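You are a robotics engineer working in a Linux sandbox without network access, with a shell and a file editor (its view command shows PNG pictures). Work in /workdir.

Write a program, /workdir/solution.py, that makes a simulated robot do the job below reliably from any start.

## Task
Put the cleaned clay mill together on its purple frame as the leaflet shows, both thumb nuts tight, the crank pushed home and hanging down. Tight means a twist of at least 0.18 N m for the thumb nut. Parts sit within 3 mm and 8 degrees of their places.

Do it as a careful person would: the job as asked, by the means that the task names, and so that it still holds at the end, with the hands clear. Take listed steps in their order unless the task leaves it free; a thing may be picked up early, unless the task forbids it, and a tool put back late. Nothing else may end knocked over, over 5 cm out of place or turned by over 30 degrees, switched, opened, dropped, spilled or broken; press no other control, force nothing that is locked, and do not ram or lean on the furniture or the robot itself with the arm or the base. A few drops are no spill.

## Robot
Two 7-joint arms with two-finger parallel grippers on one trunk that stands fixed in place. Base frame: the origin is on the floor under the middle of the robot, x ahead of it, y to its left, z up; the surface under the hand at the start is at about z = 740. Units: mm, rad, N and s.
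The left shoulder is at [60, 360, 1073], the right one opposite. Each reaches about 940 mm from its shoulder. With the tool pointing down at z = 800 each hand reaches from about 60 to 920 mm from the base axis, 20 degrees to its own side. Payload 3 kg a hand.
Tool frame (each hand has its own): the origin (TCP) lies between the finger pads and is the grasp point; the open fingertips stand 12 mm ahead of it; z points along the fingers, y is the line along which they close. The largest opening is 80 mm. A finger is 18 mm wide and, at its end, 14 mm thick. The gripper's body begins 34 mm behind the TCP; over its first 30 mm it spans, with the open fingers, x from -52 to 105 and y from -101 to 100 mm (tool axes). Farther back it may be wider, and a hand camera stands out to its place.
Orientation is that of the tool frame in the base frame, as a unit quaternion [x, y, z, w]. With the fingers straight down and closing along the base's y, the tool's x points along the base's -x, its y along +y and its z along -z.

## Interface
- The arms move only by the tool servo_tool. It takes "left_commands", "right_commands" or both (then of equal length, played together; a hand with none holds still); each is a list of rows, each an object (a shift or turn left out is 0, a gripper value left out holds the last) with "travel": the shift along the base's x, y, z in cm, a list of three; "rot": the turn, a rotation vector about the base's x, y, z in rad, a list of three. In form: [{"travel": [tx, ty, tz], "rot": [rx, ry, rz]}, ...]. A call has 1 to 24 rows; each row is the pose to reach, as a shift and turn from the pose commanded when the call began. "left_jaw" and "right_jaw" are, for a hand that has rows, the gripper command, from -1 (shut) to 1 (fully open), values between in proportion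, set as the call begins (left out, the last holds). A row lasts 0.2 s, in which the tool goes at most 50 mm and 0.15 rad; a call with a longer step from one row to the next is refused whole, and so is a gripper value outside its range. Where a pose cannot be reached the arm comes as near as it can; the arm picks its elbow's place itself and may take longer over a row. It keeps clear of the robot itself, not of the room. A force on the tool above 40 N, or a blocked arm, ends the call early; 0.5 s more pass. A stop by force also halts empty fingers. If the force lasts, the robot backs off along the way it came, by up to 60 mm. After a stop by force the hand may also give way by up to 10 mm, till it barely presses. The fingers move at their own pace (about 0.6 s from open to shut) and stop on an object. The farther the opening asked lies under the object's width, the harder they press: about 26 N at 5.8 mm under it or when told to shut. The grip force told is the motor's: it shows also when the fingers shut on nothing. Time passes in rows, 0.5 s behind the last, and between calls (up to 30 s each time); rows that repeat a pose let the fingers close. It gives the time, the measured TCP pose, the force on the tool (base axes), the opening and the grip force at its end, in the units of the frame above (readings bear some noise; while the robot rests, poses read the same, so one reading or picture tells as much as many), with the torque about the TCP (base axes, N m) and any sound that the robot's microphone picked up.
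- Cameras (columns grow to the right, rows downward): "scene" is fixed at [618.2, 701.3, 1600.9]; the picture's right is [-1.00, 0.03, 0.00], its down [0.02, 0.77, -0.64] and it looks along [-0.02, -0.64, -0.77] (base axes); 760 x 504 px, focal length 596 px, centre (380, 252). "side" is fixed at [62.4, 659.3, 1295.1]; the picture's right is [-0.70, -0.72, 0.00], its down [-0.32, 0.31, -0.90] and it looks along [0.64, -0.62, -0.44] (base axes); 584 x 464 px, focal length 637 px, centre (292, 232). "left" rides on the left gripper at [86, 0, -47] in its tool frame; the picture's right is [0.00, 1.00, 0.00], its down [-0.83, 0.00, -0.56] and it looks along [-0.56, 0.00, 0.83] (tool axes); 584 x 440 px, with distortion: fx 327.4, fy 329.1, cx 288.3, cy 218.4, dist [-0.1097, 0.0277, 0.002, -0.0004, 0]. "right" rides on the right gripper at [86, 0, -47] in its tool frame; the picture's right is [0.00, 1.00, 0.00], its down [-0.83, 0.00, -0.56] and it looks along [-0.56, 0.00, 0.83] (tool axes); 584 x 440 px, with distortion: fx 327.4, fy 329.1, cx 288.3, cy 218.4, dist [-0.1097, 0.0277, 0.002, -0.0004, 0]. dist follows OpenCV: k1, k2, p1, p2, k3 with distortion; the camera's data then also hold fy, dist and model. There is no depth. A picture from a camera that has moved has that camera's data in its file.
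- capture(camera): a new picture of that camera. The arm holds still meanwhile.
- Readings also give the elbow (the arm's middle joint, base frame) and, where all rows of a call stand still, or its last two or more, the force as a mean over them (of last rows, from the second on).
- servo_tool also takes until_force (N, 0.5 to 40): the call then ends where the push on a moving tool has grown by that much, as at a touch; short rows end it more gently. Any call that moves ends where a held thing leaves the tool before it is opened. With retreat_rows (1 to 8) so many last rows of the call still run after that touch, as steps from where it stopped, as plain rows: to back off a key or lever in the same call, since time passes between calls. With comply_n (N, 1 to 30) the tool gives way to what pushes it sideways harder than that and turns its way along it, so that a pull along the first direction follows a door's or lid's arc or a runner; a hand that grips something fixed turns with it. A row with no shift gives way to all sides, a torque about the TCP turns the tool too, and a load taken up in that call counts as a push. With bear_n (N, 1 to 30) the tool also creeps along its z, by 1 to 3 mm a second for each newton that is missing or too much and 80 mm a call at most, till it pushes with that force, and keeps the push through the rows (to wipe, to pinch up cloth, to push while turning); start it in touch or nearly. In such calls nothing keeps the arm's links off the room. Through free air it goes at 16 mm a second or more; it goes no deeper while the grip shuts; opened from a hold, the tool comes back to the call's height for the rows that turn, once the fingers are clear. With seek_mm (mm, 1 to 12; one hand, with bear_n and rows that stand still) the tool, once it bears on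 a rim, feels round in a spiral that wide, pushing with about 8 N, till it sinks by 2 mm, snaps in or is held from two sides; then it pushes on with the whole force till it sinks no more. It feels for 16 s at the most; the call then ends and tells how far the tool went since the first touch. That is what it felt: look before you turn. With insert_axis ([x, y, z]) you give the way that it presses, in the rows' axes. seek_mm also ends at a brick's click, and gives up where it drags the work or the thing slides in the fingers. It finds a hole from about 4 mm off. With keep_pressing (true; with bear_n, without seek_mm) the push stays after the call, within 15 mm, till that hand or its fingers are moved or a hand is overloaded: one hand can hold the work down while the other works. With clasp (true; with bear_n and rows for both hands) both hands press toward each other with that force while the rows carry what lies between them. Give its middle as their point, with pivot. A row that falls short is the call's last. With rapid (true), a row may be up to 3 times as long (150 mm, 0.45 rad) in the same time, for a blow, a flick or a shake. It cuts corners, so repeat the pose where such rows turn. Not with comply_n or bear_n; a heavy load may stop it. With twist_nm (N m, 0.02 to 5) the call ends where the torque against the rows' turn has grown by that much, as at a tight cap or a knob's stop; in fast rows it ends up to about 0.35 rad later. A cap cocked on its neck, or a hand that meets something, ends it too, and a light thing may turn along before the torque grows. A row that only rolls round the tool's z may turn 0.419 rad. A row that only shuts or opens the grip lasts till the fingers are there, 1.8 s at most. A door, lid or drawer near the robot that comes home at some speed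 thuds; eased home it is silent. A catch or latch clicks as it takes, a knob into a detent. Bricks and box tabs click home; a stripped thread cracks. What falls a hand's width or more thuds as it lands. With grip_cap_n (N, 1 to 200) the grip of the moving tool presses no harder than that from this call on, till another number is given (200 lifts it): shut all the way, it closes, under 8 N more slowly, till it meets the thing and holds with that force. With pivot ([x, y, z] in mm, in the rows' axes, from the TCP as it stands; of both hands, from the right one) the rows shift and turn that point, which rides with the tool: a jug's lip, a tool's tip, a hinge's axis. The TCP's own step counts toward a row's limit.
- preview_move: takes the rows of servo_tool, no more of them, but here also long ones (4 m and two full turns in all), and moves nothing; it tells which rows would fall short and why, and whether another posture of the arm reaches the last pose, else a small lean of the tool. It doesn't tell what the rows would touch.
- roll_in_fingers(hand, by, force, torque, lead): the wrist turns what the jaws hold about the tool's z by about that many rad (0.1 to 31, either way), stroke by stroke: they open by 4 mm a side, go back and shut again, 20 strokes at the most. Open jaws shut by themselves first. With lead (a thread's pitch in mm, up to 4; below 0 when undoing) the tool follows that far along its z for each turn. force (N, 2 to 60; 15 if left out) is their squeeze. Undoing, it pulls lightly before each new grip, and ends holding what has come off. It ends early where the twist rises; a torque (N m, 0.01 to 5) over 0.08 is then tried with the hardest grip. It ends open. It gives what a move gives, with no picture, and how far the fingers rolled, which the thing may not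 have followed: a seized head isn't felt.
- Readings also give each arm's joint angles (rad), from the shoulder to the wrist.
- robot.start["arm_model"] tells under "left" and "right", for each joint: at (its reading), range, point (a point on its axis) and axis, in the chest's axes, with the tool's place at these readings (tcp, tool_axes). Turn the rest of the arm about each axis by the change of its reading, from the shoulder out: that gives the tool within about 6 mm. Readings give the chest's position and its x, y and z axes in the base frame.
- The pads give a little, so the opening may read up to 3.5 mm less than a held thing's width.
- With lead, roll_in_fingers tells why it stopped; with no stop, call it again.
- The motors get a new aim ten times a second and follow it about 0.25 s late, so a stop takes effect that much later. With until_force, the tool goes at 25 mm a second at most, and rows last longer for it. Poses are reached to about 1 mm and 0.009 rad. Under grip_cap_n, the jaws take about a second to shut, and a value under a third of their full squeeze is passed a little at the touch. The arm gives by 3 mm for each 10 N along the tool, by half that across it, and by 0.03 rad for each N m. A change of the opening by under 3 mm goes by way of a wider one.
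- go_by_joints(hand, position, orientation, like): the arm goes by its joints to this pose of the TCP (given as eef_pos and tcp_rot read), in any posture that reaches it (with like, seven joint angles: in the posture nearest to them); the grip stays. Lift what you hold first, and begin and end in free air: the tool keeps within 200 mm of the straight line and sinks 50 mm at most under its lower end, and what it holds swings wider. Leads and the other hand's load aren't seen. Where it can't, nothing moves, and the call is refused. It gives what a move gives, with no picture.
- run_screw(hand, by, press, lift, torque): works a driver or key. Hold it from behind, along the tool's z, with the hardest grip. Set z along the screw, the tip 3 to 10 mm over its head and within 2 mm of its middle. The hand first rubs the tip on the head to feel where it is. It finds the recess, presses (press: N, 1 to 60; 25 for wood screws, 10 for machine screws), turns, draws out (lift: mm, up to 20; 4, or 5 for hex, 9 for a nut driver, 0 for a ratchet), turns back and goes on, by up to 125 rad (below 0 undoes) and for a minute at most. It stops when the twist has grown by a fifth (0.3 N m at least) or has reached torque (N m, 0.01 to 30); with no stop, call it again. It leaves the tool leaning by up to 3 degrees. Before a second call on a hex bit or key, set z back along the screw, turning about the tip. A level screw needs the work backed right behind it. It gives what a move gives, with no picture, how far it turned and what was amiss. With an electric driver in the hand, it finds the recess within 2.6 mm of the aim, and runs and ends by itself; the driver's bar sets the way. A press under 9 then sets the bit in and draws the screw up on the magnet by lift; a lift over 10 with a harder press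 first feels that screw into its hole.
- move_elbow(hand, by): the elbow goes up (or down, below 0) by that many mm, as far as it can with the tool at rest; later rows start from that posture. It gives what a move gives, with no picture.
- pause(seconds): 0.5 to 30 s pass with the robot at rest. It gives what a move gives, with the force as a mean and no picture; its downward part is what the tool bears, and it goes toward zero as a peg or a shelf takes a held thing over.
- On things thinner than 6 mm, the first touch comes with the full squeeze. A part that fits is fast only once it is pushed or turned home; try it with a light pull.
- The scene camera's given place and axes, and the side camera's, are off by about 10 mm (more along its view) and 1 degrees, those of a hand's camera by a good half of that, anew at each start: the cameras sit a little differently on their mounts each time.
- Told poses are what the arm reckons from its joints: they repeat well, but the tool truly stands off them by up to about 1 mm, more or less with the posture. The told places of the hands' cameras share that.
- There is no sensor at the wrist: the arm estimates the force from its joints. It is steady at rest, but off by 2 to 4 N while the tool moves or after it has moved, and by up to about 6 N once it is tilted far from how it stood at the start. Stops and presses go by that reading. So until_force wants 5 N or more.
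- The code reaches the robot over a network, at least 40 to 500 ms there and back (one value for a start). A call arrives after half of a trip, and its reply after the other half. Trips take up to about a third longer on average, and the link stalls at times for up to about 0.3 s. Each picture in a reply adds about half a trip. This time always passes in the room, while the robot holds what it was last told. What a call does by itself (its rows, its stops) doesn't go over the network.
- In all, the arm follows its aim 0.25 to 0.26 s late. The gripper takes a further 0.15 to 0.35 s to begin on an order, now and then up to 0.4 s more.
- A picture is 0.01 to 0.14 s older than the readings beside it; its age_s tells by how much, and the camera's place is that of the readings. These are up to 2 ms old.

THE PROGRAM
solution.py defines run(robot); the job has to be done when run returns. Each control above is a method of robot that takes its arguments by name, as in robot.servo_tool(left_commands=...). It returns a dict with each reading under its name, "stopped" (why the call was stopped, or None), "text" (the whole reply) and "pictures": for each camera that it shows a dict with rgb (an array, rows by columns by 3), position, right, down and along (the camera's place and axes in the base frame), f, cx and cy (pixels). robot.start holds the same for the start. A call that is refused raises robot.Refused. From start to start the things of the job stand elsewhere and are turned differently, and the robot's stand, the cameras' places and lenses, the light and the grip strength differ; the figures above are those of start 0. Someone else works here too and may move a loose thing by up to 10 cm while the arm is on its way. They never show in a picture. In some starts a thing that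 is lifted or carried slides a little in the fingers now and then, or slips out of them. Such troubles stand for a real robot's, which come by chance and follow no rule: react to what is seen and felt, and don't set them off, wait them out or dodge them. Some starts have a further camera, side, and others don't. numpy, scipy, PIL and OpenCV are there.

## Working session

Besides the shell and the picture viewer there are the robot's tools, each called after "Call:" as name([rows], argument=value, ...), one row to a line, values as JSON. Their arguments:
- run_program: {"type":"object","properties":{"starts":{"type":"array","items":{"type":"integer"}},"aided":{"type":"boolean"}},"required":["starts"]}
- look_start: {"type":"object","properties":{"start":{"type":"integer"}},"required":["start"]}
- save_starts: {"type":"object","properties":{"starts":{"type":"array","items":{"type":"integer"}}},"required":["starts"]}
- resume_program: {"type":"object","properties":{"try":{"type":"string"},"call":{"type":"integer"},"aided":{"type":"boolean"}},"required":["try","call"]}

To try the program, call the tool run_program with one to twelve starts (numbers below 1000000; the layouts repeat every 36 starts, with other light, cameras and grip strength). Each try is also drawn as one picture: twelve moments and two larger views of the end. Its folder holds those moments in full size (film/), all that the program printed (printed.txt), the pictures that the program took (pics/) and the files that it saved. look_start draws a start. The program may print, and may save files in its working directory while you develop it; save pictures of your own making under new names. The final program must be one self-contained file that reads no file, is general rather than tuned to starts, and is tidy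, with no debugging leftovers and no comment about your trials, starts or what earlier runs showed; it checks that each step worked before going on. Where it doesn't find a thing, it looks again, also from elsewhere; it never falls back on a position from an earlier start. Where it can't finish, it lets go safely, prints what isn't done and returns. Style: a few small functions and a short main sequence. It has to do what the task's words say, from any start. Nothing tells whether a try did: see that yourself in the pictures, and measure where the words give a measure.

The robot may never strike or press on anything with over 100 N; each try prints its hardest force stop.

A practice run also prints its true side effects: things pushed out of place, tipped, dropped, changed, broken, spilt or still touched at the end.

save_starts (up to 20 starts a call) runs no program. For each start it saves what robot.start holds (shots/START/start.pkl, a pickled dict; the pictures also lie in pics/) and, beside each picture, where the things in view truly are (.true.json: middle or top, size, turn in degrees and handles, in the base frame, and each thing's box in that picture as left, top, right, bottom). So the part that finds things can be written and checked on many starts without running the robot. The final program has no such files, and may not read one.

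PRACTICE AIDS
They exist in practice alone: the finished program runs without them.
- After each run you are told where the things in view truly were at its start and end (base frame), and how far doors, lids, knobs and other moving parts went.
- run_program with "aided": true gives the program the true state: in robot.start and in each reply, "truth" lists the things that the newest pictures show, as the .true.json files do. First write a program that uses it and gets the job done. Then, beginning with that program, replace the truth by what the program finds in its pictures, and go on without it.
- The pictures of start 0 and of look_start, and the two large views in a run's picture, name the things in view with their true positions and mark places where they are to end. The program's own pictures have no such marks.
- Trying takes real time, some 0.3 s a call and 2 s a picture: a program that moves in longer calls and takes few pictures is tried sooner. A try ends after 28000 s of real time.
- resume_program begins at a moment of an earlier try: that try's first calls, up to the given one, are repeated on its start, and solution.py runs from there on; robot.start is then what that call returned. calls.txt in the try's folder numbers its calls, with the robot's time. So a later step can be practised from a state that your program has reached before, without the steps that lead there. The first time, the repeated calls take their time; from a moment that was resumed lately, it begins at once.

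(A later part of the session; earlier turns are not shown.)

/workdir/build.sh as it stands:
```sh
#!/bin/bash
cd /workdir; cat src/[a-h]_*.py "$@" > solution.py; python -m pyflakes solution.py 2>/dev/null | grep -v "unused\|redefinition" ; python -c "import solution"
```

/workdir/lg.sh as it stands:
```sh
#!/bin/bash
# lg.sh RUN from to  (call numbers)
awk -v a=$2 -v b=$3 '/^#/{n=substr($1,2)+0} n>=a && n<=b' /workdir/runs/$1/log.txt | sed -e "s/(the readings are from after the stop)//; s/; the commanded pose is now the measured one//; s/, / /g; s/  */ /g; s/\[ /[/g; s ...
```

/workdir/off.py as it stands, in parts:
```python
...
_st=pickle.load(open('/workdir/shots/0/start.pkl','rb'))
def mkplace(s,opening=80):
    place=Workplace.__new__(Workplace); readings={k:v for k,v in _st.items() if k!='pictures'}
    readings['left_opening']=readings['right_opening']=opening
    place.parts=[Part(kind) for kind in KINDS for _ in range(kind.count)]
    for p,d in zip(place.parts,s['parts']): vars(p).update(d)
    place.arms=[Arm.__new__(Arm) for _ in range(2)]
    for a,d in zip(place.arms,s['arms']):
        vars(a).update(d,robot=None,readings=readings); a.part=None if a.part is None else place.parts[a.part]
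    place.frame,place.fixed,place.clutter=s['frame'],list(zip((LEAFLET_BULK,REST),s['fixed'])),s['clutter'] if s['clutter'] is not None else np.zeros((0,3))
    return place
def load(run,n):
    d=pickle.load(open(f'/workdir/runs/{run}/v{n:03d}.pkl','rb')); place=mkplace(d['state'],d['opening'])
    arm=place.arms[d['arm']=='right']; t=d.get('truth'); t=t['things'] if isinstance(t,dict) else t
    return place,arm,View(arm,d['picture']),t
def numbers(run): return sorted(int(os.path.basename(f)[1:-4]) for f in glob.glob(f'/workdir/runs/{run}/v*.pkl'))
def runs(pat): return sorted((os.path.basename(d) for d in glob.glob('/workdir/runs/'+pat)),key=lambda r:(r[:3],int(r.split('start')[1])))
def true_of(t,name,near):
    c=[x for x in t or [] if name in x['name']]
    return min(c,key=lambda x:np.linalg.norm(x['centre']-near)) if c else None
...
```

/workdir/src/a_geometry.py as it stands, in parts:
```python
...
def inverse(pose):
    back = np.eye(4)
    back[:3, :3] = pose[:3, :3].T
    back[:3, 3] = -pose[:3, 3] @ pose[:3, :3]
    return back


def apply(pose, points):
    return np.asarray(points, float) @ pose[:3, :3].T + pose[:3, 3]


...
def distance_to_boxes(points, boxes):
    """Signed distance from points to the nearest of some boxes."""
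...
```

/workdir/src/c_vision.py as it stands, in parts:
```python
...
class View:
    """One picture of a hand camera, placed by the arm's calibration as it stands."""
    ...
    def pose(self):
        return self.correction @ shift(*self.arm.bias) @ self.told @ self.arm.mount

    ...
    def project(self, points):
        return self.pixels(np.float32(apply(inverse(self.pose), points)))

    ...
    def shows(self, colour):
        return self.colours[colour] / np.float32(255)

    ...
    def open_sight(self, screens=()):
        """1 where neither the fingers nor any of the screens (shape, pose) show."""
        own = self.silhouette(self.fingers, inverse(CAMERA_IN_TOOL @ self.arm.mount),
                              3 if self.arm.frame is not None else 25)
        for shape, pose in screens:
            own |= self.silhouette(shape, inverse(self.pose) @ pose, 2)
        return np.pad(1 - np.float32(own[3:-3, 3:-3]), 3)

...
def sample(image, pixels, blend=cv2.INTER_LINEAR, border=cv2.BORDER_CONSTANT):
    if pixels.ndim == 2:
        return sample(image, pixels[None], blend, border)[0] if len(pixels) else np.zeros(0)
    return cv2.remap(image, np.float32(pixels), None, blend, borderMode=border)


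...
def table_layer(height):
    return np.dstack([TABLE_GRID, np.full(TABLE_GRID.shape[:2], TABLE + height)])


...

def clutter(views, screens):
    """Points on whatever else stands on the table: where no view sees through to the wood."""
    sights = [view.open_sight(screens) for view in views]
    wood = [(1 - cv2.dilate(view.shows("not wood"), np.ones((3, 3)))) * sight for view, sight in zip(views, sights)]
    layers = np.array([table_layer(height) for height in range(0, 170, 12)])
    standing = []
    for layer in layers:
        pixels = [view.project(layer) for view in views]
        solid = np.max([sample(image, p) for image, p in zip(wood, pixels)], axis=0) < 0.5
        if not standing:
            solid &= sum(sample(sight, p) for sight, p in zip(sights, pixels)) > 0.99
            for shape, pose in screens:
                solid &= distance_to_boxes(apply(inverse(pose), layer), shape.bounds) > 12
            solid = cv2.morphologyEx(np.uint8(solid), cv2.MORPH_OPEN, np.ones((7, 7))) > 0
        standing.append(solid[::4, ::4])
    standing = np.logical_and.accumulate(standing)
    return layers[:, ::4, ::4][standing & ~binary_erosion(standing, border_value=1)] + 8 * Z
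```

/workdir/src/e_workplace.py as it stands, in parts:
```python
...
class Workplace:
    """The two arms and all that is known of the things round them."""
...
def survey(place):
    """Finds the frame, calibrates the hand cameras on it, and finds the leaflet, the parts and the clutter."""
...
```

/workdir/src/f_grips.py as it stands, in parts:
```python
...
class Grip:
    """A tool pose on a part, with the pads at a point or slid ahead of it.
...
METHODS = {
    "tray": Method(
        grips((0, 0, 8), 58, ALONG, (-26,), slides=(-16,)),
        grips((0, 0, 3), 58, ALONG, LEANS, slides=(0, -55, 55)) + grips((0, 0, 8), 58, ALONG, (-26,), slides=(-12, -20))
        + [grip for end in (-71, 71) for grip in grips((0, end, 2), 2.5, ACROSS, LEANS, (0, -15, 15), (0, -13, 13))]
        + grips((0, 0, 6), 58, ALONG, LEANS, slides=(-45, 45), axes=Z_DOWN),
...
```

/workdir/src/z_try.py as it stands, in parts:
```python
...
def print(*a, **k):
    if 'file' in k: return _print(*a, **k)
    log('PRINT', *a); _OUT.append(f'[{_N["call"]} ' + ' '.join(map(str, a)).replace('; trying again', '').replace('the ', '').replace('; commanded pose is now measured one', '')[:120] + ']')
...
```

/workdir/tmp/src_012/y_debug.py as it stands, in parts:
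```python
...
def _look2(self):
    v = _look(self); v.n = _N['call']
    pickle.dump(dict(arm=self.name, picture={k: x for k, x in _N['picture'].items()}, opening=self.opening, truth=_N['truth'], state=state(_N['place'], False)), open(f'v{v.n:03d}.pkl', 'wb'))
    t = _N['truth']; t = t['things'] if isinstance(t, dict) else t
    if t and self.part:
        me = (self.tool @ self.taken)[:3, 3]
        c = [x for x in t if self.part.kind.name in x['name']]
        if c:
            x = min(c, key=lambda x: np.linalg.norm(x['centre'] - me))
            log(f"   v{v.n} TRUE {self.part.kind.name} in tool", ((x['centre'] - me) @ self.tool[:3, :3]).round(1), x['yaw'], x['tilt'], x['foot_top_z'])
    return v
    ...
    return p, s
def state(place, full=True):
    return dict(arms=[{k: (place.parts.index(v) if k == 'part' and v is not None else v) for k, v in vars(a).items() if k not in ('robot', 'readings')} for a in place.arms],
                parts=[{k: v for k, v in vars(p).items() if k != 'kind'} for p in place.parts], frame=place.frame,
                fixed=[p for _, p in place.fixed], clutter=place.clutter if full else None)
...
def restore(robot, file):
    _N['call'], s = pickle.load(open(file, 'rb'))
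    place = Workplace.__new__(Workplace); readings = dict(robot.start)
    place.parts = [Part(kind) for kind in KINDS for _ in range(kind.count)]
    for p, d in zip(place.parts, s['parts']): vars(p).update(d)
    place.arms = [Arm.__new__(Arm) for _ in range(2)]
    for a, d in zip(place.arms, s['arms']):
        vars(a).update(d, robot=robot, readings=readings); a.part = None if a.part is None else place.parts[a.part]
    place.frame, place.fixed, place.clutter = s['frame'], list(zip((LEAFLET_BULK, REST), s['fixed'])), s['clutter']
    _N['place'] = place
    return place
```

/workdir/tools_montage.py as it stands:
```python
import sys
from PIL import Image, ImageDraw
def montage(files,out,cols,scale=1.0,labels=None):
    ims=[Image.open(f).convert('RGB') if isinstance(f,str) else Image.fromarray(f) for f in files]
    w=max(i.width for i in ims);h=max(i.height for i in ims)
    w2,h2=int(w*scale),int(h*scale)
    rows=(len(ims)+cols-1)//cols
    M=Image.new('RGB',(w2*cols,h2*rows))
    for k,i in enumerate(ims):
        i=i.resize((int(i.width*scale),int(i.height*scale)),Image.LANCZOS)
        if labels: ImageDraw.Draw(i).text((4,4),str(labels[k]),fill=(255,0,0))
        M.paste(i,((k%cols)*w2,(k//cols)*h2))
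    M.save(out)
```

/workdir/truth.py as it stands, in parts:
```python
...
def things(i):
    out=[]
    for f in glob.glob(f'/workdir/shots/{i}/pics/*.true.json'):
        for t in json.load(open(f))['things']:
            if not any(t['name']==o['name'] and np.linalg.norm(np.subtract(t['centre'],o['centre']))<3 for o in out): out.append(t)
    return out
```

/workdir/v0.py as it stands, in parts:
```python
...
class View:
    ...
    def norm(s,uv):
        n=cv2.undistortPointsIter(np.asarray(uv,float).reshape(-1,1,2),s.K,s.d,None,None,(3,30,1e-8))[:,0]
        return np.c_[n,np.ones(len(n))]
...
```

```bash
cd /workdir && python - <<'EOF'
s=open('src/y_debug.py').read()
s=s.replace("me = (self.tool @ self.taken)[:3, 3]","me = (self.tool @ inverse(self.grip.hold))[:3, 3]")
s=s.replace("""def state(place, full=True):
    return dict(arms=[{k: (place.parts.index(v) if k == 'part' and v is not None else v) for k, v in vars(a).items() if k not in ('robot', 'readings')} for a in place.arms],""",
"""def _pack(g):
    if g is None: return None
    for n, m in METHODS.items():
        if g in m.fitting: return (n, m.fitting.index(g))
    return {k: v for k, v in vars(g).items() if k != 'remake'}
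def _unpack(g):
    if g is None: return None
    if isinstance(g, tuple): return METHODS[g[0]].fitting[g[1]]
    x = Grip.__new__(Grip); vars(x).update(g); return x
def state(place, full=True):
    return dict(arms=[{k: (place.parts.index(v) if k == 'part' and v is not None else _pack(v) if k == 'grip' else v) for k, v in vars(a).items() if k not in ('robot', 'readings')} for a in place.arms],""")
s=s.replace("a.part = None if a.part is None else place.parts[a.part]\n","a.part = None if a.part is None else place.parts[a.part]; a.grip = _unpack(a.grip)\n")
open('src/y_debug.py','w').write(s)
s=open('off.py').read()
s=s.replace("a.part=None if a.part is None else place.parts[a.part]\n","a.part=None if a.part is None else place.parts[a.part]; a.grip=_unpack(d.get('grip'))\n")
s=s.replace("def mkplace(","""def _unpack(g):
    if g is None: return None
    if isinstance(g, tuple): return METHODS[g[0]].fitting[g[1]]
    x = Grip.__new__(Grip); vars(x).update(g); return x
def mkplace(""")
open('off.py','w').write(s)
EOF
ls runs | head -80; ls runs/012_start0 | head -60; cat truth.py; cat t7.py | head -60
```

```text
003_start0
004_start0
005_start0
006_start0
007_start0
007_start16
007_start19
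007_start2
007_start21
007_start24
007_start25
007_start3
007_start33
007_start34
007_start7
007_start9
008_start0
009_start0
010_start0
011_start0
012_start0
012_start1
012_start10
012_start11
012_start12
012_start2
012_start3
012_start4
012_start5
012_start6
012_start8
012_start9
013_start0
014_start0
c_0tray.pkl
c_1roller.pkl
c_2roller.pkl
c_3scraper.pkl
c_4scraper.pkl
c_5cover.pkl
c_6cover.pkl
c_7nut.pkl
c_8nut.pkl
c_survey.pkl
calls.txt
film
film.png
log.txt
o035.pkl
o040.pkl
o042.pkl
o044.pkl
o046.pkl
o051.pkl
o054.pkl
o059.pkl
o061.pkl
o063.pkl
o065.pkl
o067.pkl
o070.pkl
o075.pkl
o077.pkl
o082.pkl
o084.pkl
o086.pkl
o088.pkl
o090.pkl
o093.pkl
o098.pkl
o100.pkl
o105.pkl
o107.pkl
o109.pkl
o111.pkl
o113.pkl
o116.pkl
o121.pkl
o123.pkl
o128.pkl
o130.pkl
o132.pkl
o134.pkl
o136.pkl
o139.pkl
o144.pkl
o146.pkl
o151.pkl
o153.pkl
o155.pkl
o157.pkl
o163.pkl
o167.pkl
o178.pkl
import json,glob,pickle
import numpy as np
def things(i):
    out=[]
    for f in glob.glob(f'/workdir/shots/{i}/pics/*.true.json'):
        for t in json.load(open(f))['things']:
            if not any(t['name']==o['name'] and np.linalg.norm(np.subtract(t['centre'],o['centre']))<3 for o in out): out.append(t)
    return out
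exec(open('/workdir/t6.py').read().split("if __name__")[0])
import os
def cached(i):
    d=pickle.load(open(f'/workdir/shots/{i}/start.pkl','rb')); log=pickle.load(open(f'/workdir/runs/007_start{i}/log.pkl','rb'))
    fn=f'/workdir/tmp/calib{i}.pkl'
    if not os.path.exists(fn):
        arms,views=setup(i,False); pickle.dump({n:(a.bias,a.mount,a.frame,a.wood) for n,a in arms.items()},open(fn,'wb'))
    c=pickle.load(open(fn,'rb'))
    arms={n:Arm(None,n,d) for n in('left','right')}
    for n,a in arms.items(): a.bias,a.mount,a.frame,a.wood=c[n]
    views=[View(a,d['pictures'][a.name]) for a in arms.values()]
    for n,p,r in log:
        d.update(r); views.append(View(arms[n],p))
    return arms,views
def draw(view,items,scale=1):
    im=cv2.resize(view.rgb[...,:3].copy(),None,fx=scale,fy=scale,interpolation=cv2.INTER_CUBIC)
    for it in items:
        shape,pose=it[:2]; col=it[2] if len(it)>2 else (255,0,0)
        c=inverse(view.pose)@pose
        p,t=shape.outline(inverse(c)[:3,3]); p=apply(c,p); p=p[p[:,2]>5]
        for u,v in (view.pixels(p)+.5)*scale-.5:
            if 0<=u<im.shape[1]-1 and 0<=v<im.shape[0]-1: cv2.circle(im,(int(round(u)),int(round(v))),1 if scale>1 else 1,col,-1)
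    return im[::-1,::-1]
if __name__=='__main__':
    STAND=Shape([box((0,150),210,(0,2))],pitch=50)
    ims=[]
    for i in S:
        arms,views=cached(i); T=things(i)
        L=[t for t in T if 'leaflet' in t['name'] and abs(t['centre'][1])<400]
        frame=arms['right'].frame
        t0=time.time()
        sc=[(FRAME_BULK,frame)]
        (p,s),=search(views[:6],STAND,np.eye(4),'not wood',(0,),range(-20,21,4),sc)
        t1=time.time()
        q,sup=refine(views[:6],LEAFLET,p@LEAFLET_LEAN,(30,30,1,.01,3,6),[(20,'not wood'),(10,None),(5,None),(3,None),(2,None)],sc,about=p)
        print(i,p[:2,3],yaw(p).round(),round(s,2),q[:3,3],round(yaw(q),1),round(np.degrees(np.arcsin(q[2,0])),1),round(sup,2),[(t['centre'],t['yaw']) for t in L],round(t1-t0,1),round(time.time()-t1,1))
        ims.append(draw(views[3],[(LEAFLET,q)]))
    montage(ims,'tmp/a.png',4,.7)
```

```bash
cd /workdir && ./build.sh && cat > tmp/x.py <<'EOF'
from off import *
from truth import things
import time,sys,resource
def replay(run):
    i=int(run.split('start')[1])
    ns=[n for n in numbers(run)][:12]
    ds=[pickle.load(open(f'/workdir/runs/{run}/v{n:03d}.pkl','rb')) for n in ns]
    last=ds[-1]['state']
    class R: start=pickle.load(open(f'/workdir/shots/{i}/start.pkl','rb'))
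    place=Workplace(R)
    views=list(place.first_views); allv=[]
    for d in ds:
        arm=place.arms[d['arm']=='right']; allv.append(View(arm,d['picture']))
    return i,place,views,allv,last
for run in runs('012*'):
    print(run,len(numbers(run)),numbers(run)[:18],[pickle.load(open(f'/workdir/runs/{run}/v{n:03d}.pkl','rb'))['arm'][0] for n in numbers(run)[:18]]); break
EOF
python - < tmp/x.py; sed -n '/^def survey/,/^def /p' tmp/src_012/e_*.py
```

```text
012_start0 82 [2, 4, 6, 8, 10, 12, 14, 16, 18, 20, 22, 24, 26, 28, 30, 32, 35, 40] ['l', 'l', 'l', 'r', 'r', 'r', 'l', 'l', 'l', 'l', 'l', 'r', 'r', 'r', 'r', 'r', 'r', 'r']
def survey(place):
    """Finds the frame, calibrates the hand cameras on it, and finds the leaflet, the parts and the clutter."""
    views = list(place.first_views)
    for arm in place.arms:
        views += look_from(arm, [*overview(arm), PARKED[arm.inward]])
    (frame, _), = search(views, CHEEKS, np.eye(4), "purple", (15, 55, 95), range(-90, 90, 5))
    wide = list(views)
    for arm in place.arms:
        close = look_from(arm, [looking(apply(frame, 85 * Z), distance, yaw * arm.inward, dip)
                                for yaw, dip, distance in ((10, 55, 225), (90, 50, 245), (160, 80, 230))])
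        calibrate(arm, close, frame)
        views += close + look_from(arm, [looking((760, -330 * arm.inward, TABLE + 330), 0, 90 * arm.inward, 88),
                                         PARKED[arm.inward]])
    place.frame = place.arms[1].frame
    (leaflet, _), = search(wide, LEAFLET, LEAFLET_LEAN, "not wood", (0,), range(-20, 21, 4), place.screens())
    leaflet, _ = refine(wide, LEAFLET, leaflet, (30, 30, 1, 0.01, 0.1, 6), [(20, "not wood"), *FINE], place.screens())
    place.fixed.append((LEAFLET_BULK, leaflet))
    for part in place.parts:
        place.find(part, views)
    drying = [part.pose for part in place.named("roller") + place.named("scraper") if part.pose is not None]
    if drying:
        rest = drying[0].copy()
        rest[:3, 3] = *np.mean(drying, axis=0)[:2, 3], TABLE
        place.fixed.append((REST, rest))
    place.clutter = clutter(views, [(FRAME_BULK, place.frame), *place.things()])


def locate(place, part, near):
```

```bash
cd /workdir && cat > replay.py <<'EOF'
from off import *
from truth import things
import time,resource
def replay(run):
    i=int(run.split('start')[1])
    ds=[pickle.load(open(f'/workdir/runs/{run}/v{n:03d}.pkl','rb')) for n in numbers(run)[:16]]
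    if len(ds)<16: return None,None
    class R: start=pickle.load(open(f'/workdir/shots/{i}/start.pkl','rb'))
    place=Workplace(R); it=iter(ds); out=[]
    def look_from(arm,poses):
        vs=[]
        for p in poses:
            d=next(it); assert d['arm']==arm.name
            arm.offsets=d['state']['arms'][arm.name=='right']['offsets']; vs.append(View(arm,d['picture']))
        return vs
    S_.look_from=look_from
    cal=calibrate
    def c2(*a): r=cal(*a); out.append('cal%.2f'%r[1])
    S_.calibrate=c2
    f=Workplace.find
    def f2(self,part,views,*a,**k):
        r=f(self,part,views,*a,**k); place.views=views
        t=true_of(things(i),part.kind.name,part.pose[:3,3]) if part.pose is not None else None
        out.append(f'{part.kind.name[:3]}{r:.2f}/'+('%.0f'%np.linalg.norm((t['centre']-part.pose[:3,3])[:2]) if t else '-'))
    Workplace.find=f2
    try: S_.survey(place)
    finally: Workplace.find=f
    return place,out
EOF
cat > tmp/x.py <<'EOF'
from replay import *
for run in runs('012*'):
    t=time.time(); place,out=replay(run)
    print(run,out and ' '.join(out),'%.0fs'%(time.time()-t),resource.getrusage(0).ru_maxrss//1024)
EOF
python - < tmp/x.py
```

```text
012_start0 cal0.91 cal0.91 tra0.89/2 cov1.01/1 cov0.93/3 rol0.80/1 rol0.74/2 cra0.75/32 scr0.70/1 scr0.64/1 nut0.79/1 nut0.72/1 25s 480
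012_start1 cal0.86 cal0.90 tra0.71/3 cov0.75/1 cov0.73/1 rol0.54/0 rol0.51/1 cra0.62/35 scr0.68/1 scr0.65/1 nut0.67/1 nut0.58/2 22s 580
012_start2 cal0.91 cal0.92 tra0.96/2 cov1.03/1 cov1.03/1 rol0.81/1 rol0.80/1 cra0.80/33 scr0.74/1 scr0.74/0 nut0.85/0 nut0.81/0 28s 589
012_start3 cal0.95 cal0.92 tra0.95/1 cov0.99/1 cov0.96/0 rol0.82/1 rol0.80/1 cra0.76/34 scr0.61/1 scr0.55/1 nut0.81/0 nut0.80/1 25s 593
012_start4 cal0.89 cal0.93 tra0.81/2 cov0.99/1 cov0.74/1 rol0.71/2 rol0.59/2 cra0.65/34 scr0.49/0 scr0.46/0 nut0.77/1 nut0.75/1 23s 599
012_start5 cal0.82 cal0.89 tra0.87/1 cov0.94/0 cov0.86/1 rol0.66/1 rol0.66/0 cra0.68/34 scr0.61/1 scr0.51/0 nut0.73/1 nut0.69/1 25s 602
012_start6 cal0.85 cal0.93 tra0.77/1 cov0.98/1 cov0.86/2 rol0.66/2 rol0.59/2 cra0.71/34 scr0.59/2 scr0.54/1 nut0.74/0 nut0.64/1 26s 607
012_start8 None 0s 607
012_start9 cal0.93 cal0.94 tra0.83/2 cov0.94/1 cov0.87/2 rol0.69/1 rol0.68/1 cra0.71/34 scr0.83/0 scr0.74/0 nut0.81/0 nut0.68/2 26s 607
012_start10 cal0.91 cal0.91 tra0.72/1 cov0.98/1 cov0.90/1 rol0.73/1 rol0.64/1 cra0.67/34 scr0.56/1 scr0.54/1 nut0.71/1 nut0.59/0 29s 613
012_start11 cal0.92 cal0.92 tra0.80/1 cov0.88/1 cov0.85/1 rol0.74/1 rol0.70/1 cra0.76/33 scr0.69/1 scr0.63/2 nut0.72/0 nut0.69/1 26s 615
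012_start12 cal0.91 cal0.90 tra0.94/3 cov0.72/1 cov0.69/1 rol0.67/1 rol0.62/1 cra0.60/34 scr0.66/1 scr0.64/1 nut0.64/0 nut0.48/2 29s 615
```

```bash
cd /workdir && python - <<'EOF'
s=open('src/c_vision.py').read()
i=s.index('def clutter(')
s=s[:i]+'''def clutter(views, screens):
    """Points on whatever else stands on the table: where no view sees through to the wood."""
    floor, layers = table_layer(0), np.array([table_layer(height)[::4, ::4].copy() for height in range(0, 170, 12)])
    seen, open_floor, open_air = 0, False, False
    for view in views:
        sight, pixels = view.open_sight(screens), view.project(floor)
        wood = (1 - cv2.dilate(view.shows("not wood"), np.ones((3, 3)))) * sight
        seen += sample(sight, pixels)
        open_floor |= sample(wood, pixels) > 0.5
        open_air |= np.array([sample(wood, view.project(layer)) for layer in layers]) > 0.5
    solid = ~open_floor & (seen > 0.99)
    for shape, pose in screens:
        solid[solid] = distance_to_boxes(apply(inverse(pose), floor[solid]), shape.bounds) > 12
    solid = cv2.morphologyEx(np.uint8(solid), cv2.MORPH_OPEN, np.ones((7, 7)))[::4, ::4] > 0
    standing = np.logical_and.accumulate(solid & ~open_air)
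    return layers[standing & ~binary_erosion(standing, border_value=1)] + 8 * Z
'''
open('src/c_vision.py','w').write(s)
EOF
./build.sh && python - < tmp/x.py | head -8 | tail -2; ./build.sh src/y_debug.py src/z_try.py
```

```text
search (187, 199); search (178, 213); search (252, 268); search (246, 268); search (246, 274); search (246, 282); search (246, 282); search (246, 282); search (246, 282); search (246, 282); search (247, 282); search (247, 282); clutter (247, 282); 555fdb487000-7ffeec77d000 ---p 00000000 00:00 0                          [rollup]
Rss:              182928 kB
```

Call:
run_program(starts=[0,1,3,4], aided=true)

```text
start 0: the program ran to its end; ended at 364 s after 166 calls; force stops 0; side effects: none; picture: runs/015_start0/film.png
truly, at the start (base frame, mm): steel roller middle [652.0, 289.0, 763.0], turned -170.0 degrees; scraper plate middle [551.0, 271.0, 771.0], turned -80.0 degrees; bearing cover middle [930.0, -205.0, 745.0], turned -131.0 degrees; steel roller middle [708.0, 298.0, 763.0], turned 10.0 degrees; scraper plate middle [595.0, 278.0, 771.0], turned -80.0 degrees; bearing cover middle [508.0, 57.0, 745.0], turned 123.0 degrees; catch tray middle [825.0, -174.0, 749.0], turned -88.0 degrees; crank handle middle [583.0, -164.0, 749.0], turned -87.0 degrees; thumb nut middle [698.0, -183.0, 748.0], turned -123.0 degrees; thumb nut middle [667.0, -237.0, 748.0], turned 81.0 degrees; drying rest middle [630.0, 285.0, 750.0], turned -80.0 degrees; black daisy bead middle [625.0, -417.0, 759.0], turned 127.0 degrees; pink round bead middle [685.0, -394.0, 756.0], turned -159.0 degrees; pen blank middle [795.0, -405.0, 822.0], turned -90.0 degrees; yellow drum bead middle [685.0, -440.0, 757.0], turned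 164.0 degrees; silver end cap middle [625.0, -463.0, 756.0], turned 90.0 degrees
truly, at the end (base frame, mm): steel roller middle [719.0, -1.0, 831.0], turned -180.0 degrees; scraper plate middle [411.0, 160.0, 763.0], turned -90.0 degrees; bearing cover middle [490.0, -80.0, 745.0], turned -120.0 degrees; steel roller middle [691.0, 0.0, 831.0], turned 180.0 degrees; scraper plate middle [747.0, 0.0, 823.0], turned -90.0 degrees; bearing cover middle [508.0, 57.0, 745.0], turned 123.0 degrees; catch tray middle [705.0, 1.0, 755.0], turned -90.0 degrees; crank handle middle [583.0, -164.0, 749.0], turned -87.0 degrees; thumb nut middle [698.0, -183.0, 748.0], turned -123.0 degrees; thumb nut middle [667.0, -237.0, 748.0], turned 81.0 degrees; silver end cap middle [625.0, -463.0, 756.0], turned 90.0 degrees; black daisy bead middle [625.0, -417.0, 759.0], turned 127.0 degrees; bead board middle [655.0, -440.0, 748.0], turned -90.0 degrees; purple round bead middle [685.0, -486.0, 757.0], turned 90.0 degrees; yellow drum bead middle [685.0, -440.0, 757.0], turned 164.0 degrees; pink round bead middle [685.0, -394.0, 756.0], turned -159.0 degrees
tra rol rol scr [142 other hand could not come to watch] [145 other hand could not come to watch] [148 other hand could not come to watch] [151 other hand could not come to watch] [154 other hand could not come to watch] [157 other hand could not come to watch] [160 other hand could not come to watch] [160 giving up: too many mishaps in one step. Not in place: scraper, cover, cover, nut, nut, crank] cpu 50 rss 282

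start 1: the program ran to its end; ended at 1327 s after 444 calls; force stops 0; side effects: none; picture: runs/015_start1/film.png
truly, at the start (base frame, mm): steel roller middle [617.0, 254.0, 763.0], turned 178.0 degrees; scraper plate middle [514.0, 257.0, 771.0], turned -92.0 degrees; bearing cover middle [575.0, 71.0, 745.0], turned -78.0 degrees; steel roller middle [674.0, 252.0, 763.0], turned -2.0 degrees; scraper plate middle [559.0, 256.0, 771.0], turned -92.0 degrees; bearing cover middle [694.0, -231.0, 745.0], turned 38.0 degrees; catch tray middle [866.0, -279.0, 749.0], turned -22.0 degrees; crank handle middle [466.0, -100.0, 749.0], turned -118.0 degrees; thumb nut middle [632.0, -142.0, 748.0], turned 17.0 degrees; thumb nut middle [564.0, -217.0, 748.0], turned 53.0 degrees; drying rest middle [594.0, 255.0, 750.0], turned -92.0 degrees; black daisy bead middle [625.0, -417.0, 759.0], turned 127.0 degrees; pink round bead middle [685.0, -394.0, 756.0], turned -159.0 degrees; silver end cap middle [625.0, -463.0, 756.0], turned 90.0 degrees; bead board middle [655.0, -440.0, 748.0], turned -90.0 degrees; yellow drum bead middle [685.0, -440.0, 757.0], turned 164.0 degrees
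truly, at the end (base frame, mm): steel roller middle [692.0, 1.0, 831.0], turned 180.0 degrees; scraper plate middle [663.0, -1.0, 823.0], turned -90.0 degrees; bearing cover middle [704.0, 88.0, 851.0], turned -90.0 degrees; steel roller middle [719.0, 0.0, 831.0], turned -180.0 degrees; scraper plate middle [747.0, 1.0, 823.0], turned -90.0 degrees; bearing cover middle [705.0, -88.0, 851.0], turned 90.0 degrees; catch tray middle [705.0, 1.0, 755.0], turned 90.0 degrees; crank handle middle [690.0, -112.0, 800.0], turned -90.0 degrees; thumb nut middle [705.0, -88.0, 864.0], turned -51.0 degrees; thumb nut middle [705.0, 88.0, 864.0], turned 27.0 degrees; silver end cap middle [625.0, -463.0, 756.0], turned 90.0 degrees; black daisy bead middle [625.0, -417.0, 759.0], turned 127.0 degrees; bead board middle [655.0, -440.0, 748.0], turned -90.0 degrees; purple round bead middle [685.0, -486.0, 757.0], turned 90.0 degrees; yellow drum bead middle [685.0, -440.0, 757.0], turned 164.0 degrees; pink round bead middle [685.0, -394.0, 756.0], turned -159.0 degrees
tra rol rol scr [141 other hand could not come to watch] [144 other hand could not come to watch] [147 other hand could not come to watch] [150 other hand could not come to watch] [153 other hand could not come to watch] [156 other hand could not come to watch] scr cov cov nut nut [340 crank does not sit in its place] [348 crank lies where no hand can get at it] [367 crank is nowhere to be seen] [386 crank is nowhere to be seen] [405 crank is nowhere to be seen] [424 crank is nowhere to be seen] [443 crank is nowhere to be seen] [443 giving up: too many mishaps in one step. Not in place: crank] cpu 135 rss 280

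start 3: the program ran to its end; ended at 129 s after 59 calls; force stops 0; side effects: none; picture: runs/015_start3/film.png
truly, at the start (base frame, mm): steel roller middle [675.0, 341.0, 763.0], turned -145.0 degrees; scraper plate middle [591.0, 282.0, 771.0], turned -55.0 degrees; bearing cover middle [782.0, -137.0, 745.0], turned 172.0 degrees; steel roller middle [722.0, 374.0, 763.0], turned 35.0 degrees; scraper plate middle [628.0, 308.0, 771.0], turned -55.0 degrees; bearing cover middle [573.0, 9.0, 745.0], turned 22.0 degrees; catch tray middle [914.0, -160.0, 749.0], turned 177.0 degrees; crank handle middle [599.0, -127.0, 749.0], turned -95.0 degrees; thumb nut middle [482.0, 90.0, 748.0], turned 53.0 degrees; thumb nut middle [449.0, -53.0, 748.0], turned -66.0 degrees; black daisy bead middle [625.0, -317.0, 759.0], turned 127.0 degrees; pink round bead middle [685.0, -294.0, 756.0], turned -159.0 degrees; yellow drum bead middle [685.0, -340.0, 757.0], turned 164.0 degrees; bead board middle [655.0, -340.0, 748.0], turned -90.0 degrees; silver end cap middle [625.0, -363.0, 756.0], turned 90.0 degrees; pen blank middle [795.0, -305.0, 822.0], turned -90.0 degrees
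truly, at the end (base frame, mm): steel roller middle [675.0, 341.0, 763.0], turned -145.0 degrees; scraper plate middle [591.0, 282.0, 771.0], turned -55.0 degrees; bearing cover middle [782.0, -137.0, 745.0], turned 172.0 degrees; steel roller middle [722.0, 374.0, 763.0], turned 35.0 degrees; scraper plate middle [628.0, 308.0, 771.0], turned -55.0 degrees; bearing cover middle [573.0, 9.0, 745.0], turned 22.0 degrees; catch tray middle [428.0, -200.0, 749.0], turned 180.0 degrees; crank handle middle [599.0, -127.0, 749.0], turned -95.0 degrees; thumb nut middle [482.0, 90.0, 748.0], turned 53.0 degrees; thumb nut middle [449.0, -53.0, 748.0], turned -66.0 degrees; black daisy bead middle [625.0, -317.0, 759.0], turned 127.0 degrees; bead board middle [655.0, -340.0, 748.0], turned -90.0 degrees; pink round bead middle [685.0, -294.0, 756.0], turned -159.0 degrees; drying rest middle [657.0, 328.0, 750.0], turned -55.0 degrees; pen blank middle [795.0, -305.0, 822.0], turned -90.0 degrees; pen blank middle [795.0, -375.0, 822.0], turned -90.0 degrees
[45 right arm was stopped on its way: out of reach] [47 right arm was stopped on its way: out of reach] [49 right arm was stopped on its way: out of reach] [51 right arm was stopped on its way: out of reach] [53 right arm was stopped on its way: out of reach] [55 right arm was stopped on its way: out of reach] [57 right arm was stopped on its way: out of reach] [58 giving up: too many mishaps in one step. Not in place: tray, roller, roller, scraper, scraper, cover, cover, nut, nut, c] CRASH  PARKED[arm.inward])
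    ~~~~~~~~~~~^^^^^^^^^^^^^^^^^^^^^^^^^
  File "solution.py", line 810, in travel
    raise Trouble(f"the {arm.name} arm was stopped on its way: {stopped}")
<run_path>.Trouble: the right arm was stopped on its way: out of reach
 cpu 27 rss 281

start 4: the program ran to its end; ended at 557 s after 255 calls; force stops 0; side effects: none; picture: runs/015_start4/film.png
truly, at the start (base frame, mm): steel roller middle [661.0, 178.0, 763.0], turned -152.0 degrees; scraper plate middle [569.0, 130.0, 771.0], turned -62.0 degrees; bearing cover middle [524.0, -127.0, 745.0], turned -60.0 degrees; steel roller middle [711.0, 204.0, 763.0], turned 28.0 degrees; scraper plate middle [609.0, 151.0, 771.0], turned -62.0 degrees; bearing cover middle [665.0, -271.0, 745.0], turned -106.0 degrees; catch tray middle [856.0, -236.0, 749.0], turned -10.0 degrees; crank handle middle [502.0, -235.0, 749.0], turned -73.0 degrees; thumb nut middle [614.0, -186.0, 748.0], turned 69.0 degrees; thumb nut middle [612.0, -385.0, 748.0], turned 126.0 degrees; black daisy bead middle [625.0, -467.0, 759.0], turned 127.0 degrees; pink round bead middle [685.0, -444.0, 756.0], turned -159.0 degrees; silver end cap middle [625.0, -513.0, 756.0], turned 90.0 degrees; yellow drum bead middle [685.0, -490.0, 757.0], turned 164.0 degrees; bead board middle [655.0, -490.0, 748.0], turned -90.0 degrees; drying rest middle [641.0, 167.0, 750.0], turned -62.0 degrees
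truly, at the end (base frame, mm): steel roller middle [691.0, -50.0, 831.0], turned 180.0 degrees; scraper plate middle [451.0, 17.0, 763.0], turned 90.0 degrees; bearing cover middle [524.0, -127.0, 745.0], turned -60.0 degrees; steel roller middle [718.0, -50.0, 831.0], turned 0.0 degrees; scraper plate middle [747.0, -50.0, 823.0], turned -90.0 degrees; bearing cover middle [665.0, -271.0, 745.0], turned -106.0 degrees; catch tray middle [704.0, -49.0, 755.0], turned -90.0 degrees; crank handle middle [502.0, -235.0, 749.0], turned -73.0 degrees; thumb nut middle [614.0, -186.0, 748.0], turned 69.0 degrees; thumb nut middle [612.0, -385.0, 748.0], turned 126.0 degrees; black daisy bead middle [625.0, -467.0, 759.0], turned 127.0 degrees; silver end cap middle [625.0, -513.0, 756.0], turned 90.0 degrees; bead board middle [655.0, -490.0, 748.0], turned -90.0 degrees; yellow drum bead middle [685.0, -490.0, 757.0], turned 164.0 degrees; pink round bead middle [685.0, -444.0, 756.0], turned -159.0 degrees; purple round bead middle [685.0, -536.0, 757.0], turned 90.0 degrees
tra rol rol [99 right arm was stopped on its way: stopped in row 8 (right hand): held thing left tool] [118 right arm was stopped on its way: stopped in row 7 (right hand): held thing left tool] scr [182 left arm was stopped on its way: stopped in row 13 (left hand): held thing left tool] [205 hands could not meet to pass scraper] [237 other hand could not come to watch] [240 other hand could not come to watch] [243 other hand could not come to watch] [246 other hand could not come to watch] [249 other hand could not come to watch] [249 giving up: too many mishaps in one step. Not in place: scraper, cover, cover, nut, nut, crank] cpu 76 rss 282
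```

```bash
cd /workdir && ./lg.sh 015_start0 108 146 200 | grep -v "   v.* sup" ; echo; ./lg.sh 015_start3 33 50 220 | grep -v "   v.* sup"
```

```text
#109 t239 l 2r [-1.6 -1.3 -10.] -> [593.5 277.2 833.6] F [2.4 0.3 1.3] o 15.5 0.0 
#110 t242 l 11r [-0. -0. -45.1] {uf: 8.0} -> [593.7 277.2 788.3] F [1.7 -0.8 1.8] o 15.5 0.0 
#111 t244 l 5r [0. 0. 0.] {jaw: -1.0} -> [593.6 277.2 788.2] F [1.9 -1.0 1.9] o 3.4 25.9 
#112 t246 l 5r [0. 0. 30.] -> [593.7 276.9 817.8] F [0.6 -1.1 -1.4] o 3.4 25.7 
 v113 TRUE scraper in tool [1. 0.4 0.2] -80.0 0 [778.0 823.0]
 v113 SCRAPER sup 0.77 moved [-0.31 0.16 0.7] [-0.02 0.26 0.2] at [593.4 277.19 801.02]
 v113 SCRAPER sup 0.75 moved [-0.26 0.19 1.34] [-0.06 0.26 0.23] at [593.45 277.22 801.67]
 v113 SCRAPER sup 0.65 moved [-0.16 0.35 1.07] [-1.5 0.13 0.37] at [593.91 275.47 801.53]
 v113 SCRAPER sup 0.72 moved [-0.39 0.24 1.27] [-2.81 -0.37 0.05] at [592.97 279.19 801.73]
 v113 SCRAPER sup 0.65 moved [-0.2 0.83 0.37] [0.65 0.56 0.38] at [594.37 273.15 801.55]
 v113 SCRAPER sup 0.59 moved [-0.1 -1.38 3.01] [-7.09 -1.15 0.01] at [592.75 280.37 804.18]
 v113 SCRAPER sup 0.73 moved [-0.39 0.09 4.79] [0.06 0.25 0.15] at [593.32 277.12 799.11]
 v113 SCRAPER sup 0.71 moved [-0.31 -0.16 1.52] [-3.09 -0.28 0.22] at [593.75 274.95 795.99]
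 v113 SCRAPER sup 0.67 moved [-0.41 0.08 6.51] [-2.47 -0.32 0.03] at [592.95 279.03 800.97]
 v113 SCRAPER sup 0.71 moved [-0.71 2.34 0.22] [2.87 0.87 0.26] at [593.86 274.67 795.39]
 v113 SCRAPER sup 0.51 moved [0.09 -0.82 -0.94] [-3.55 -0.19 0.44] at [592.94 280.92 794.23]
#114 t251 l 20r [153.2 -277.3 84.1] -> [747.2 0.3 902.1] F [2.0 -0.6 1.1] o 3.4 26.0 
#115 t254 r 13r [117.5 420. -67.] {jaw: 1.0} -> [517.3 -49.9 983.4] F [-3.7 0.4 0.1] o 79.6 0.0 
 v116 TRUE scraper in tool [0.6 -0.2 -0.6] -89.0 0 [862.0 908.0]
 v116 FRAME sup 0.88 moved [-0.66 -0.56 -0.17] [0.01 -0. 0.2] at [704. -0.97 740.22]
 v117 FRAME sup 0.82 moved [0.12 -0.11 -0.08] [-0. 0. 0.] at [704.9 0.16 740.15]
#118 t256 l 4r [-0.4 -0.2 -12.9] -> [746.5 -0.2 889.1] F [1.1 -1.8 1.3] o 3.4 25.7 
 v119 TRUE scraper in tool [1.1 0.4 -0.5] -89.0 1 [848.0 895.0]
 v119 FRAME sup 0.88 moved [-0.28 -0.31 -0.14] [0.01 -0. -0.02] at [704.38 -0.71 740.25]
 v120 FRAME sup 0.82 moved [0.03 -0.11 -0.14] [0. 0. 0.02] at [704.81 0.16 740.09]
#121 t258 l 2r [0.2 -0.6 -0.1] -> [746.3 -1.2 888.7] F [0.7 -1.6 1.0] o 3.4 26.0 
 v122 TRUE scraper in tool [1.1 0.6 0.1] -89.0 1 [848.0 895.0]
 v122 FRAME sup 0.81 moved [-0.21 -0.48 -0.07] [0.01 -0. 0.] at [704.46 -0.89 740.33]
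 v123 FRAME sup 0.84 moved [0.05 -0.05 -0.12] [0. 0. 0.02] at [704.83 0.22 740.11]
#124 t260 l 2r [-0.1 -0.1 0.1] -> [746.4 -1.2 888.9] F [0.6 -1.5 1.2] o 3.4 26.0 
#125 t265 l 22r [-0. -0. -7.5] {uf: 14} -> [746.3 -0.8 881.6] F [2.8 -0.6 2.6] o 3.4 25.9 
 v126 TRUE scraper in tool [1.7 0.6 0.] -90.0 1 [841.0 888.0]
 v126 FRAME sup 0.85 moved [-0.27 -0.51 -0.12] [0.01 -0. 0.] at [704.4 -0.91 740.28]
 v127 FRAME sup 0.84 moved [0.03 -0.11 -0.11] [-0. 0. -0.03] at [704.81 0.16 740.12]
#128 t269 l 11r [-0. -0. -27.5] {uf: 8} -> [746.6 -0.6 854.2] F [2.3 0.0 0.4] o 3.4 26.1 
#129 t270 l 5r [0. 0. 0.] {jaw: -0.72} -> [746.6 -0.5 854.1] F [2.3 0.1 1.2] o 11.3 0.0 
#130 t272 l 6r [-0.1 -0.1 53.] -> [745.8 -0.6 907.3] F [0.5 0.0 1.2] o 11.3 0.0 
#131 t276 r 15r [-117.4 -420.1 66.9] -> [399.9 -469.7 1050.0] F [-1.0 0.8 0.1] o 79.6 0.0 
#132 t280 l 14r [-86.3 8.4 58.2] {jaw: 1.0} -> [660.0 6.8 965.3] F [2.5 -0.5 0.8] o 79.9 0.1 
 v133 FRAME sup 0.91 moved [0.13 -0.01 -0.04] [0. 0. 0.02] at [704.8 -0.42 740.35]
 v133 SCRAPER sup 0.93 moved [0.39 -0.64 -1.08] [0. 0.07 0.24] at [747.03 -0.45 821.95]
===== 4 call 133 cpu 48
#134 t284 l 13r [-109.5 263.6 -122.4] {jaw: -0.62} -> [550.0 271.0 842.9] F [1.4 0.0 2.3] o 15.1 0.1 
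 v135 SCRAPER sup 0.92 moved [-1.16 -1.32 0.01] [-0. 0. 0.11] at [549.25 269.61 770.45]
#136 t286 l 2r [-1.1 -1.3 -10.] -> [549.3 269.8 833.1] F [1.2 0.8 2.2] o 15.1 0.0 
#137 t288 l 11r [-0. -0. -45.] {uf: 8.0} -> [549.3 269.8 787.7] F [1.7 0.4 0.4] o 15.1 0.1 
#138 t290 l 5r [0. 0. 0.] {jaw: -1.0} -> [549.2 269.8 787.8] F [1.6 0.1 0.9] o 3.4 26.5 
#139 t292 l 5r [0. 0. 30.] -> [549.0 270.0 817.6] F [1.2 0.7 1.4] o 3.4 25.9 
 v140 TRUE scraper in tool [1. 0.2 -1.] -80.0 1 [778.0 823.0]
 v140 SCRAPER sup 0.72 moved [0.37 -0.04 1.02] [0.09 0.19 0.42] at [549.3 270.04 801.46]
 v140 SCRAPER sup 0.74 moved [0.13 0.03 4.43] [-0.05 0.04 0.22] at [549.06 270.12 804.87]
 v140 SCRAPER sup 0.68 moved [0.24 0.26 1.41] [-1.28 -0.1 0.36] at [549.52 268.43 802.]
 v140 SCRAPER sup 0.57 moved [-0.39 0.71 2.55] [-1.78 -0.48 -0.16] at [548.18 272.71 803.13]
 v140 SCRAPER sup 0.66 moved [0.23 0.3 1.2] [-0.42 0.05 0.34] at [550.03 265.68 802.5]
 v140 SCRAPER sup 0.44 moved [-0.17 -1.17 4.01] [-2.78 -0.57 -0.25] at [547.89 273.63 805.29]
 v140 SCRAPER sup 0.67 moved [0.23 -0.16 4.86] [0.21 0.16 0.3] at [549.15 269.93 799.3]
 v140 SCRAPER sup 0.64 moved [0.29 0.17 0.59] [-0.65 0.04 0.4] at [549.57 268.34 795.18]
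 v140 SCRAPER sup 0.55 moved [-0.23 -0.61 7.52] [-1.19 -0.38 -0.2] at [548.34 271.39 802.1]
 v140 SCRAPER sup 0.69 moved [-0.06 2.16 0.27] [2.49 0.63 0.41] at [549.74 267.54 795.57]
 v140 SCRAPER sup 0.52 moved [0.42 -0.37 -0.4] [-1.51 -0.09 0.45] at [548.48 274.43 794.87]
#141 t297 l 19r [113.2 -270.3 83.8] -> [662.8 -1.2 901.4] F [2.8 0.0 1.2] o 3.4 26.2 
#142 t300 r 13r [117.5 420. -66.9] {jaw: 1.0} -> [510.4 -77.6 987.3] F [-3.7 -0.1 -0.1] o 79.6 0.0 {right hand out of reach approached as far as the arm can: row 12 (row 12: the arm would meet the oth
PRINT the other hand could not come to watch; trying again
#143 t303 r 14r [-110.4 -392.4 62.7] -> [399.2 -470.4 1049.8] F [-0.6 0.8 -0.8] o 79.6 0.0 
#144 t304 l 4r [-0.1 0.2 0.1] -> [662.8 -1.2 901.6] F [2.4 -0.5 1.2] o 3.4 26.5 
#145 t308 r 13r [117.6 420.2 -66.9] {jaw: 1.0} -> [509.4 -76.6 987.7] F [-3.4 0.4 -0.3] o 79.6 0.1 {right hand out of reach approached as far as the arm can: row 12 (row 12: the arm would meet the oth
PRINT the other hand could not come to watch; trying again
#146 t311 r 14r [-109.4 -393.4 62.3] -> [400.3 -469.9 1050.2] F [-0.3 0.1 0.9] o 79.6 0.1 

#33 t85 r 24r [435.2 313. -241.9] {jaw: 0.73} -> [835.0 -157.0 808.2] F [-0.4 1.4 1.4] o 69.0 0.0 
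#34 t86 r 2r [0. 0. 0.] {jaw: 0.73} -> [834.9 -157.1 808.1] F [-0.4 1.5 1.4] o 69.0 0.1 
 v35 TRAY sup 0.49 moved [0.09 -0.11 0.01] [0. 0. -0.62] at [914.91 -160.96 748.95]
#36 t88 r 2r [4.4 0.5 -9.1] -> [839.9 -156.6 799.4] F [0.7 0.7 1.9] o 69.0 0.1 
#37 t91 r 11r [18.9 -1.1 -40.9] {uf: 8.0} -> [857.9 -157.3 758.5] F [0.8 1.0 2.0] o 69.0 0.0 
#38 t93 r 5r [0. 0. 0.] {jaw: -1.0} -> [857.9 -157.3 758.4] F [1.2 1.0 1.6] o 57.6 25.4 
#39 t95 r 5r [0. 0. 30.] -> [858.4 -157.4 788.1] F [-0.5 1.2 1.2] o 57.6 25.3 
 v40 TRUE tray in tool [0.1 -0.5 0.] 177.0 0 [770.0 788.0]
 v40 TRAY sup 0.97 moved [1.59 0.5 0.66] [-0.17 0.06 0.33] at [916.67 -160.02 779.72]
 v40 TRAY sup 0.97 moved [1.82 0.48 0.7] [-0.12 0.25 0.33] at [916.9 -160.04 779.76]
 v40 TRAY sup 0.97 moved [3.2 0.42 8.3] [-0.55 -7.71 0.35] at [916.93 -160.04 779.76]
 v40 TRAY sup 0.97 moved [1.52 0.49 -7.02] [0.3 8.21 0.3] at [916.87 -160.03 779.75]
 v40 TRAY sup 0.16 moved [1.83 -0.13 -2.33] [-0.04 -0.45 -0.02] at [911.59 -160.39 758.27]
 v40 TRAY sup 0.30 moved [-1.32 0.04 1.33] [0.04 1.46 -0.05] at [912.45 -160.37 799.56]
 v40 TRAY sup 0.97 moved [1.68 0.49 6.68] [-0.12 0.12 0.31] at [916.75 -160.03 779.74]
 v40 TRAY sup 0.97 moved [3.09 0.43 14.28] [-0.54 -7.81 0.34] at [916.82 -160.03 779.74]
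 v40 TRAY sup 0.97 moved [1.37 0.49 -1.04] [0.31 8.1 0.29] at [916.73 -160.03 779.73]
 v40 TRAY sup 0.15 moved [-0.63 -0.01 0.57] [-0.02 0.27 -0.04] at [909.13 -160.27 755.17]
 v40 TRAY sup 0.07 moved [0.8 -0. -5.87] [0.29 5.29 0.02] at [914.57 -160.42 786.36]
#41 t102 r 24r [-486.6 -42.7 4.4] -> [372.0 -200.1 792.8] F [0.2 1.5 2.9] o 57.6 25.3 
#42 t104 r 11r [-0. -0. -35.1] {uf: 8.0} -> [372.0 -199.7 775.2] F [0.2 2.8 3.2] o 57.6 24.6 {right hand out of reach approached as far as the arm can: row 6 (row 6: joint 6 at its end (1 is at the shoulder); short by 3.
#43 t106 r 5r [0. 0. 0.] {jaw: 0.7} -> [372.1 -199.7 775.3] F [0.5 2.9 3.7] o 67.5 0.0 
#44 t108 r 6r [-3.4 0. 52.2] -> [369.2 -199.6 827.0] F [-0.4 0.3 0.8] o 67.5 0.0 
#45 t111 r 24r [29.9 -258.6 213.] -> [374.1 -249.9 868.8] F [0.9 1.5 1.6] o 67.5 0.1 {right hand out of reach approached as far as the arm can: row 6 (row 6: joint 7 at its end (1 is at the shoulder); short by 11.0 mm an
PRINT the right arm was stopped on its way: out of reach; trying again
#46 t112 r 4r [0. 0. 111.2] -> [374.5 -250.5 870.2] F [1.4 1.3 1.2] o 67.5 0.1 {right hand out of reach approached as far as the arm can: row 1 (row 1: joint 7 at its end (1 is at the shoulder); short by 36.0 mm and 0.0 
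#47 t114 r 21r [25.5 -219.5 179.8] -> [375.9 -263.0 877.6] F [-0.2 0.6 1.7] o 67.5 0.0 {right hand out of reach approached as far as the arm can: row 3 (row 3: joint 6 7 at its end (1 is at the shoulder); short by 17.0 m
PRINT the right arm was stopped on its way: out of reach; trying again
#48 t116 r 4r [0. 0. 102.4] -> [375.3 -262.2 879.9] F [-0.7 1.6 2.9] o 67.5 0.0 {right hand out of reach approached as far as the arm can: row 1 (row 1: joint 6 7 at its end (1 is at the shoulder); short by 32.0 mm and 0
#49 t117 r 20r [24.7 -207.8 170.1] -> [375.3 -268.3 884.2] F [-1.0 -0.5 3.6] o 67.5 0.0 {right hand out of reach approached as far as the arm can: row 2 (row 2: joint 6 7 at its end (1 is at the shoulder); short by 9.0 m
PRINT the right arm was stopped on its way: out of reach; trying again
#50 t118 r 4r [0. 0. 95.8] -> [374.1 -267.9 886.3] F [-1.3 -0.2 3.3] o 67.5 0.0 {right hand out of reach approached as far as the arm can: row 1 (row 1: joint 6 7 at its end (1 is at the shoulder); short by 29.0 mm and 0
```

```bash
cd /workdir && grep -h "out of reach" runs/015_start*/log.txt | grep "^#" | sed 's/F \[.*{/{/' | cut -c1-420 | awk 'NR==1 || /#42 / || /#45 / || /#20[0-9] /'; grep "^#4[0-5]" runs/015_start3/log.txt | cut -c1-100; head -c 1500 runs/015_start3/calls.txt | head -5; grep -n "^4[12]" runs/015_start3/calls.txt | cut -c1-600
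```

```text
#142 t300 r 13r [117.5 420.  -66.9] {'right_jaw': 1.0} -> [510.4, -77.6, 987.3] {'right hand out of reach, approached as far as the arm can': 'row 12 (row 12: the arm would meet the other arm; short by 29.0 mm and 0.052 rad)'}
#42 t104 r 11r [ -0.   -0.  -35.1] {'until_force': 8.0} -> [372.0, -199.7, 775.2] {'right hand out of reach, approached as far as the arm can': 'row 6 (row 6: joint 6 at its end (1 is at the shoulder); short by 3.0 mm and 0.0 rad)'}
#45 t111 r 24r [  29.9 -258.6  213. ]  -> [374.1, -249.9, 868.8] {'right hand out of reach, approached as far as the arm can': 'row 6 (row 6: joint 7 at its end (1 is at the shoulder); short by 11.0 mm and 0.07 rad)'}
#41 t102 r 24r [-486.6  -42.7    4.4]  -> [372.0, -200.1, 792.8] F [0.2, 1.5, 2.9] M [-0.21, 0.04, -
#42 t104 r 11r [ -0.   -0.  -35.1] {'until_force': 8.0} -> [372.0, -199.7, 775.2] F [0.2, 2.8, 3.2] 
#43 t106 r 5r [0. 0. 0.] {'right_jaw': 0.7} -> [372.1, -199.7, 775.3] F [0.5, 2.9, 3.7] M [-0.26, 0.
#44 t108 r 6r [-3.4  0.  52.2]  -> [369.2, -199.6, 827.0] F [-0.4, 0.3, 0.8] M [-0.01, -0.13, -0.05]
#45 t111 r 24r [  29.9 -258.6  213. ]  -> [374.1, -249.9, 868.8] F [0.9, 1.5, 1.6] M [-0.07, 0.06, -
1 1.9 s servo_tool
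2 2.1 s capture
3 4.3 s servo_tool
4 4.6 s capture
5 7.5 s servo_tool
41:41 101.5 s servo_tool
42:42 103.5 s servo_tool
```

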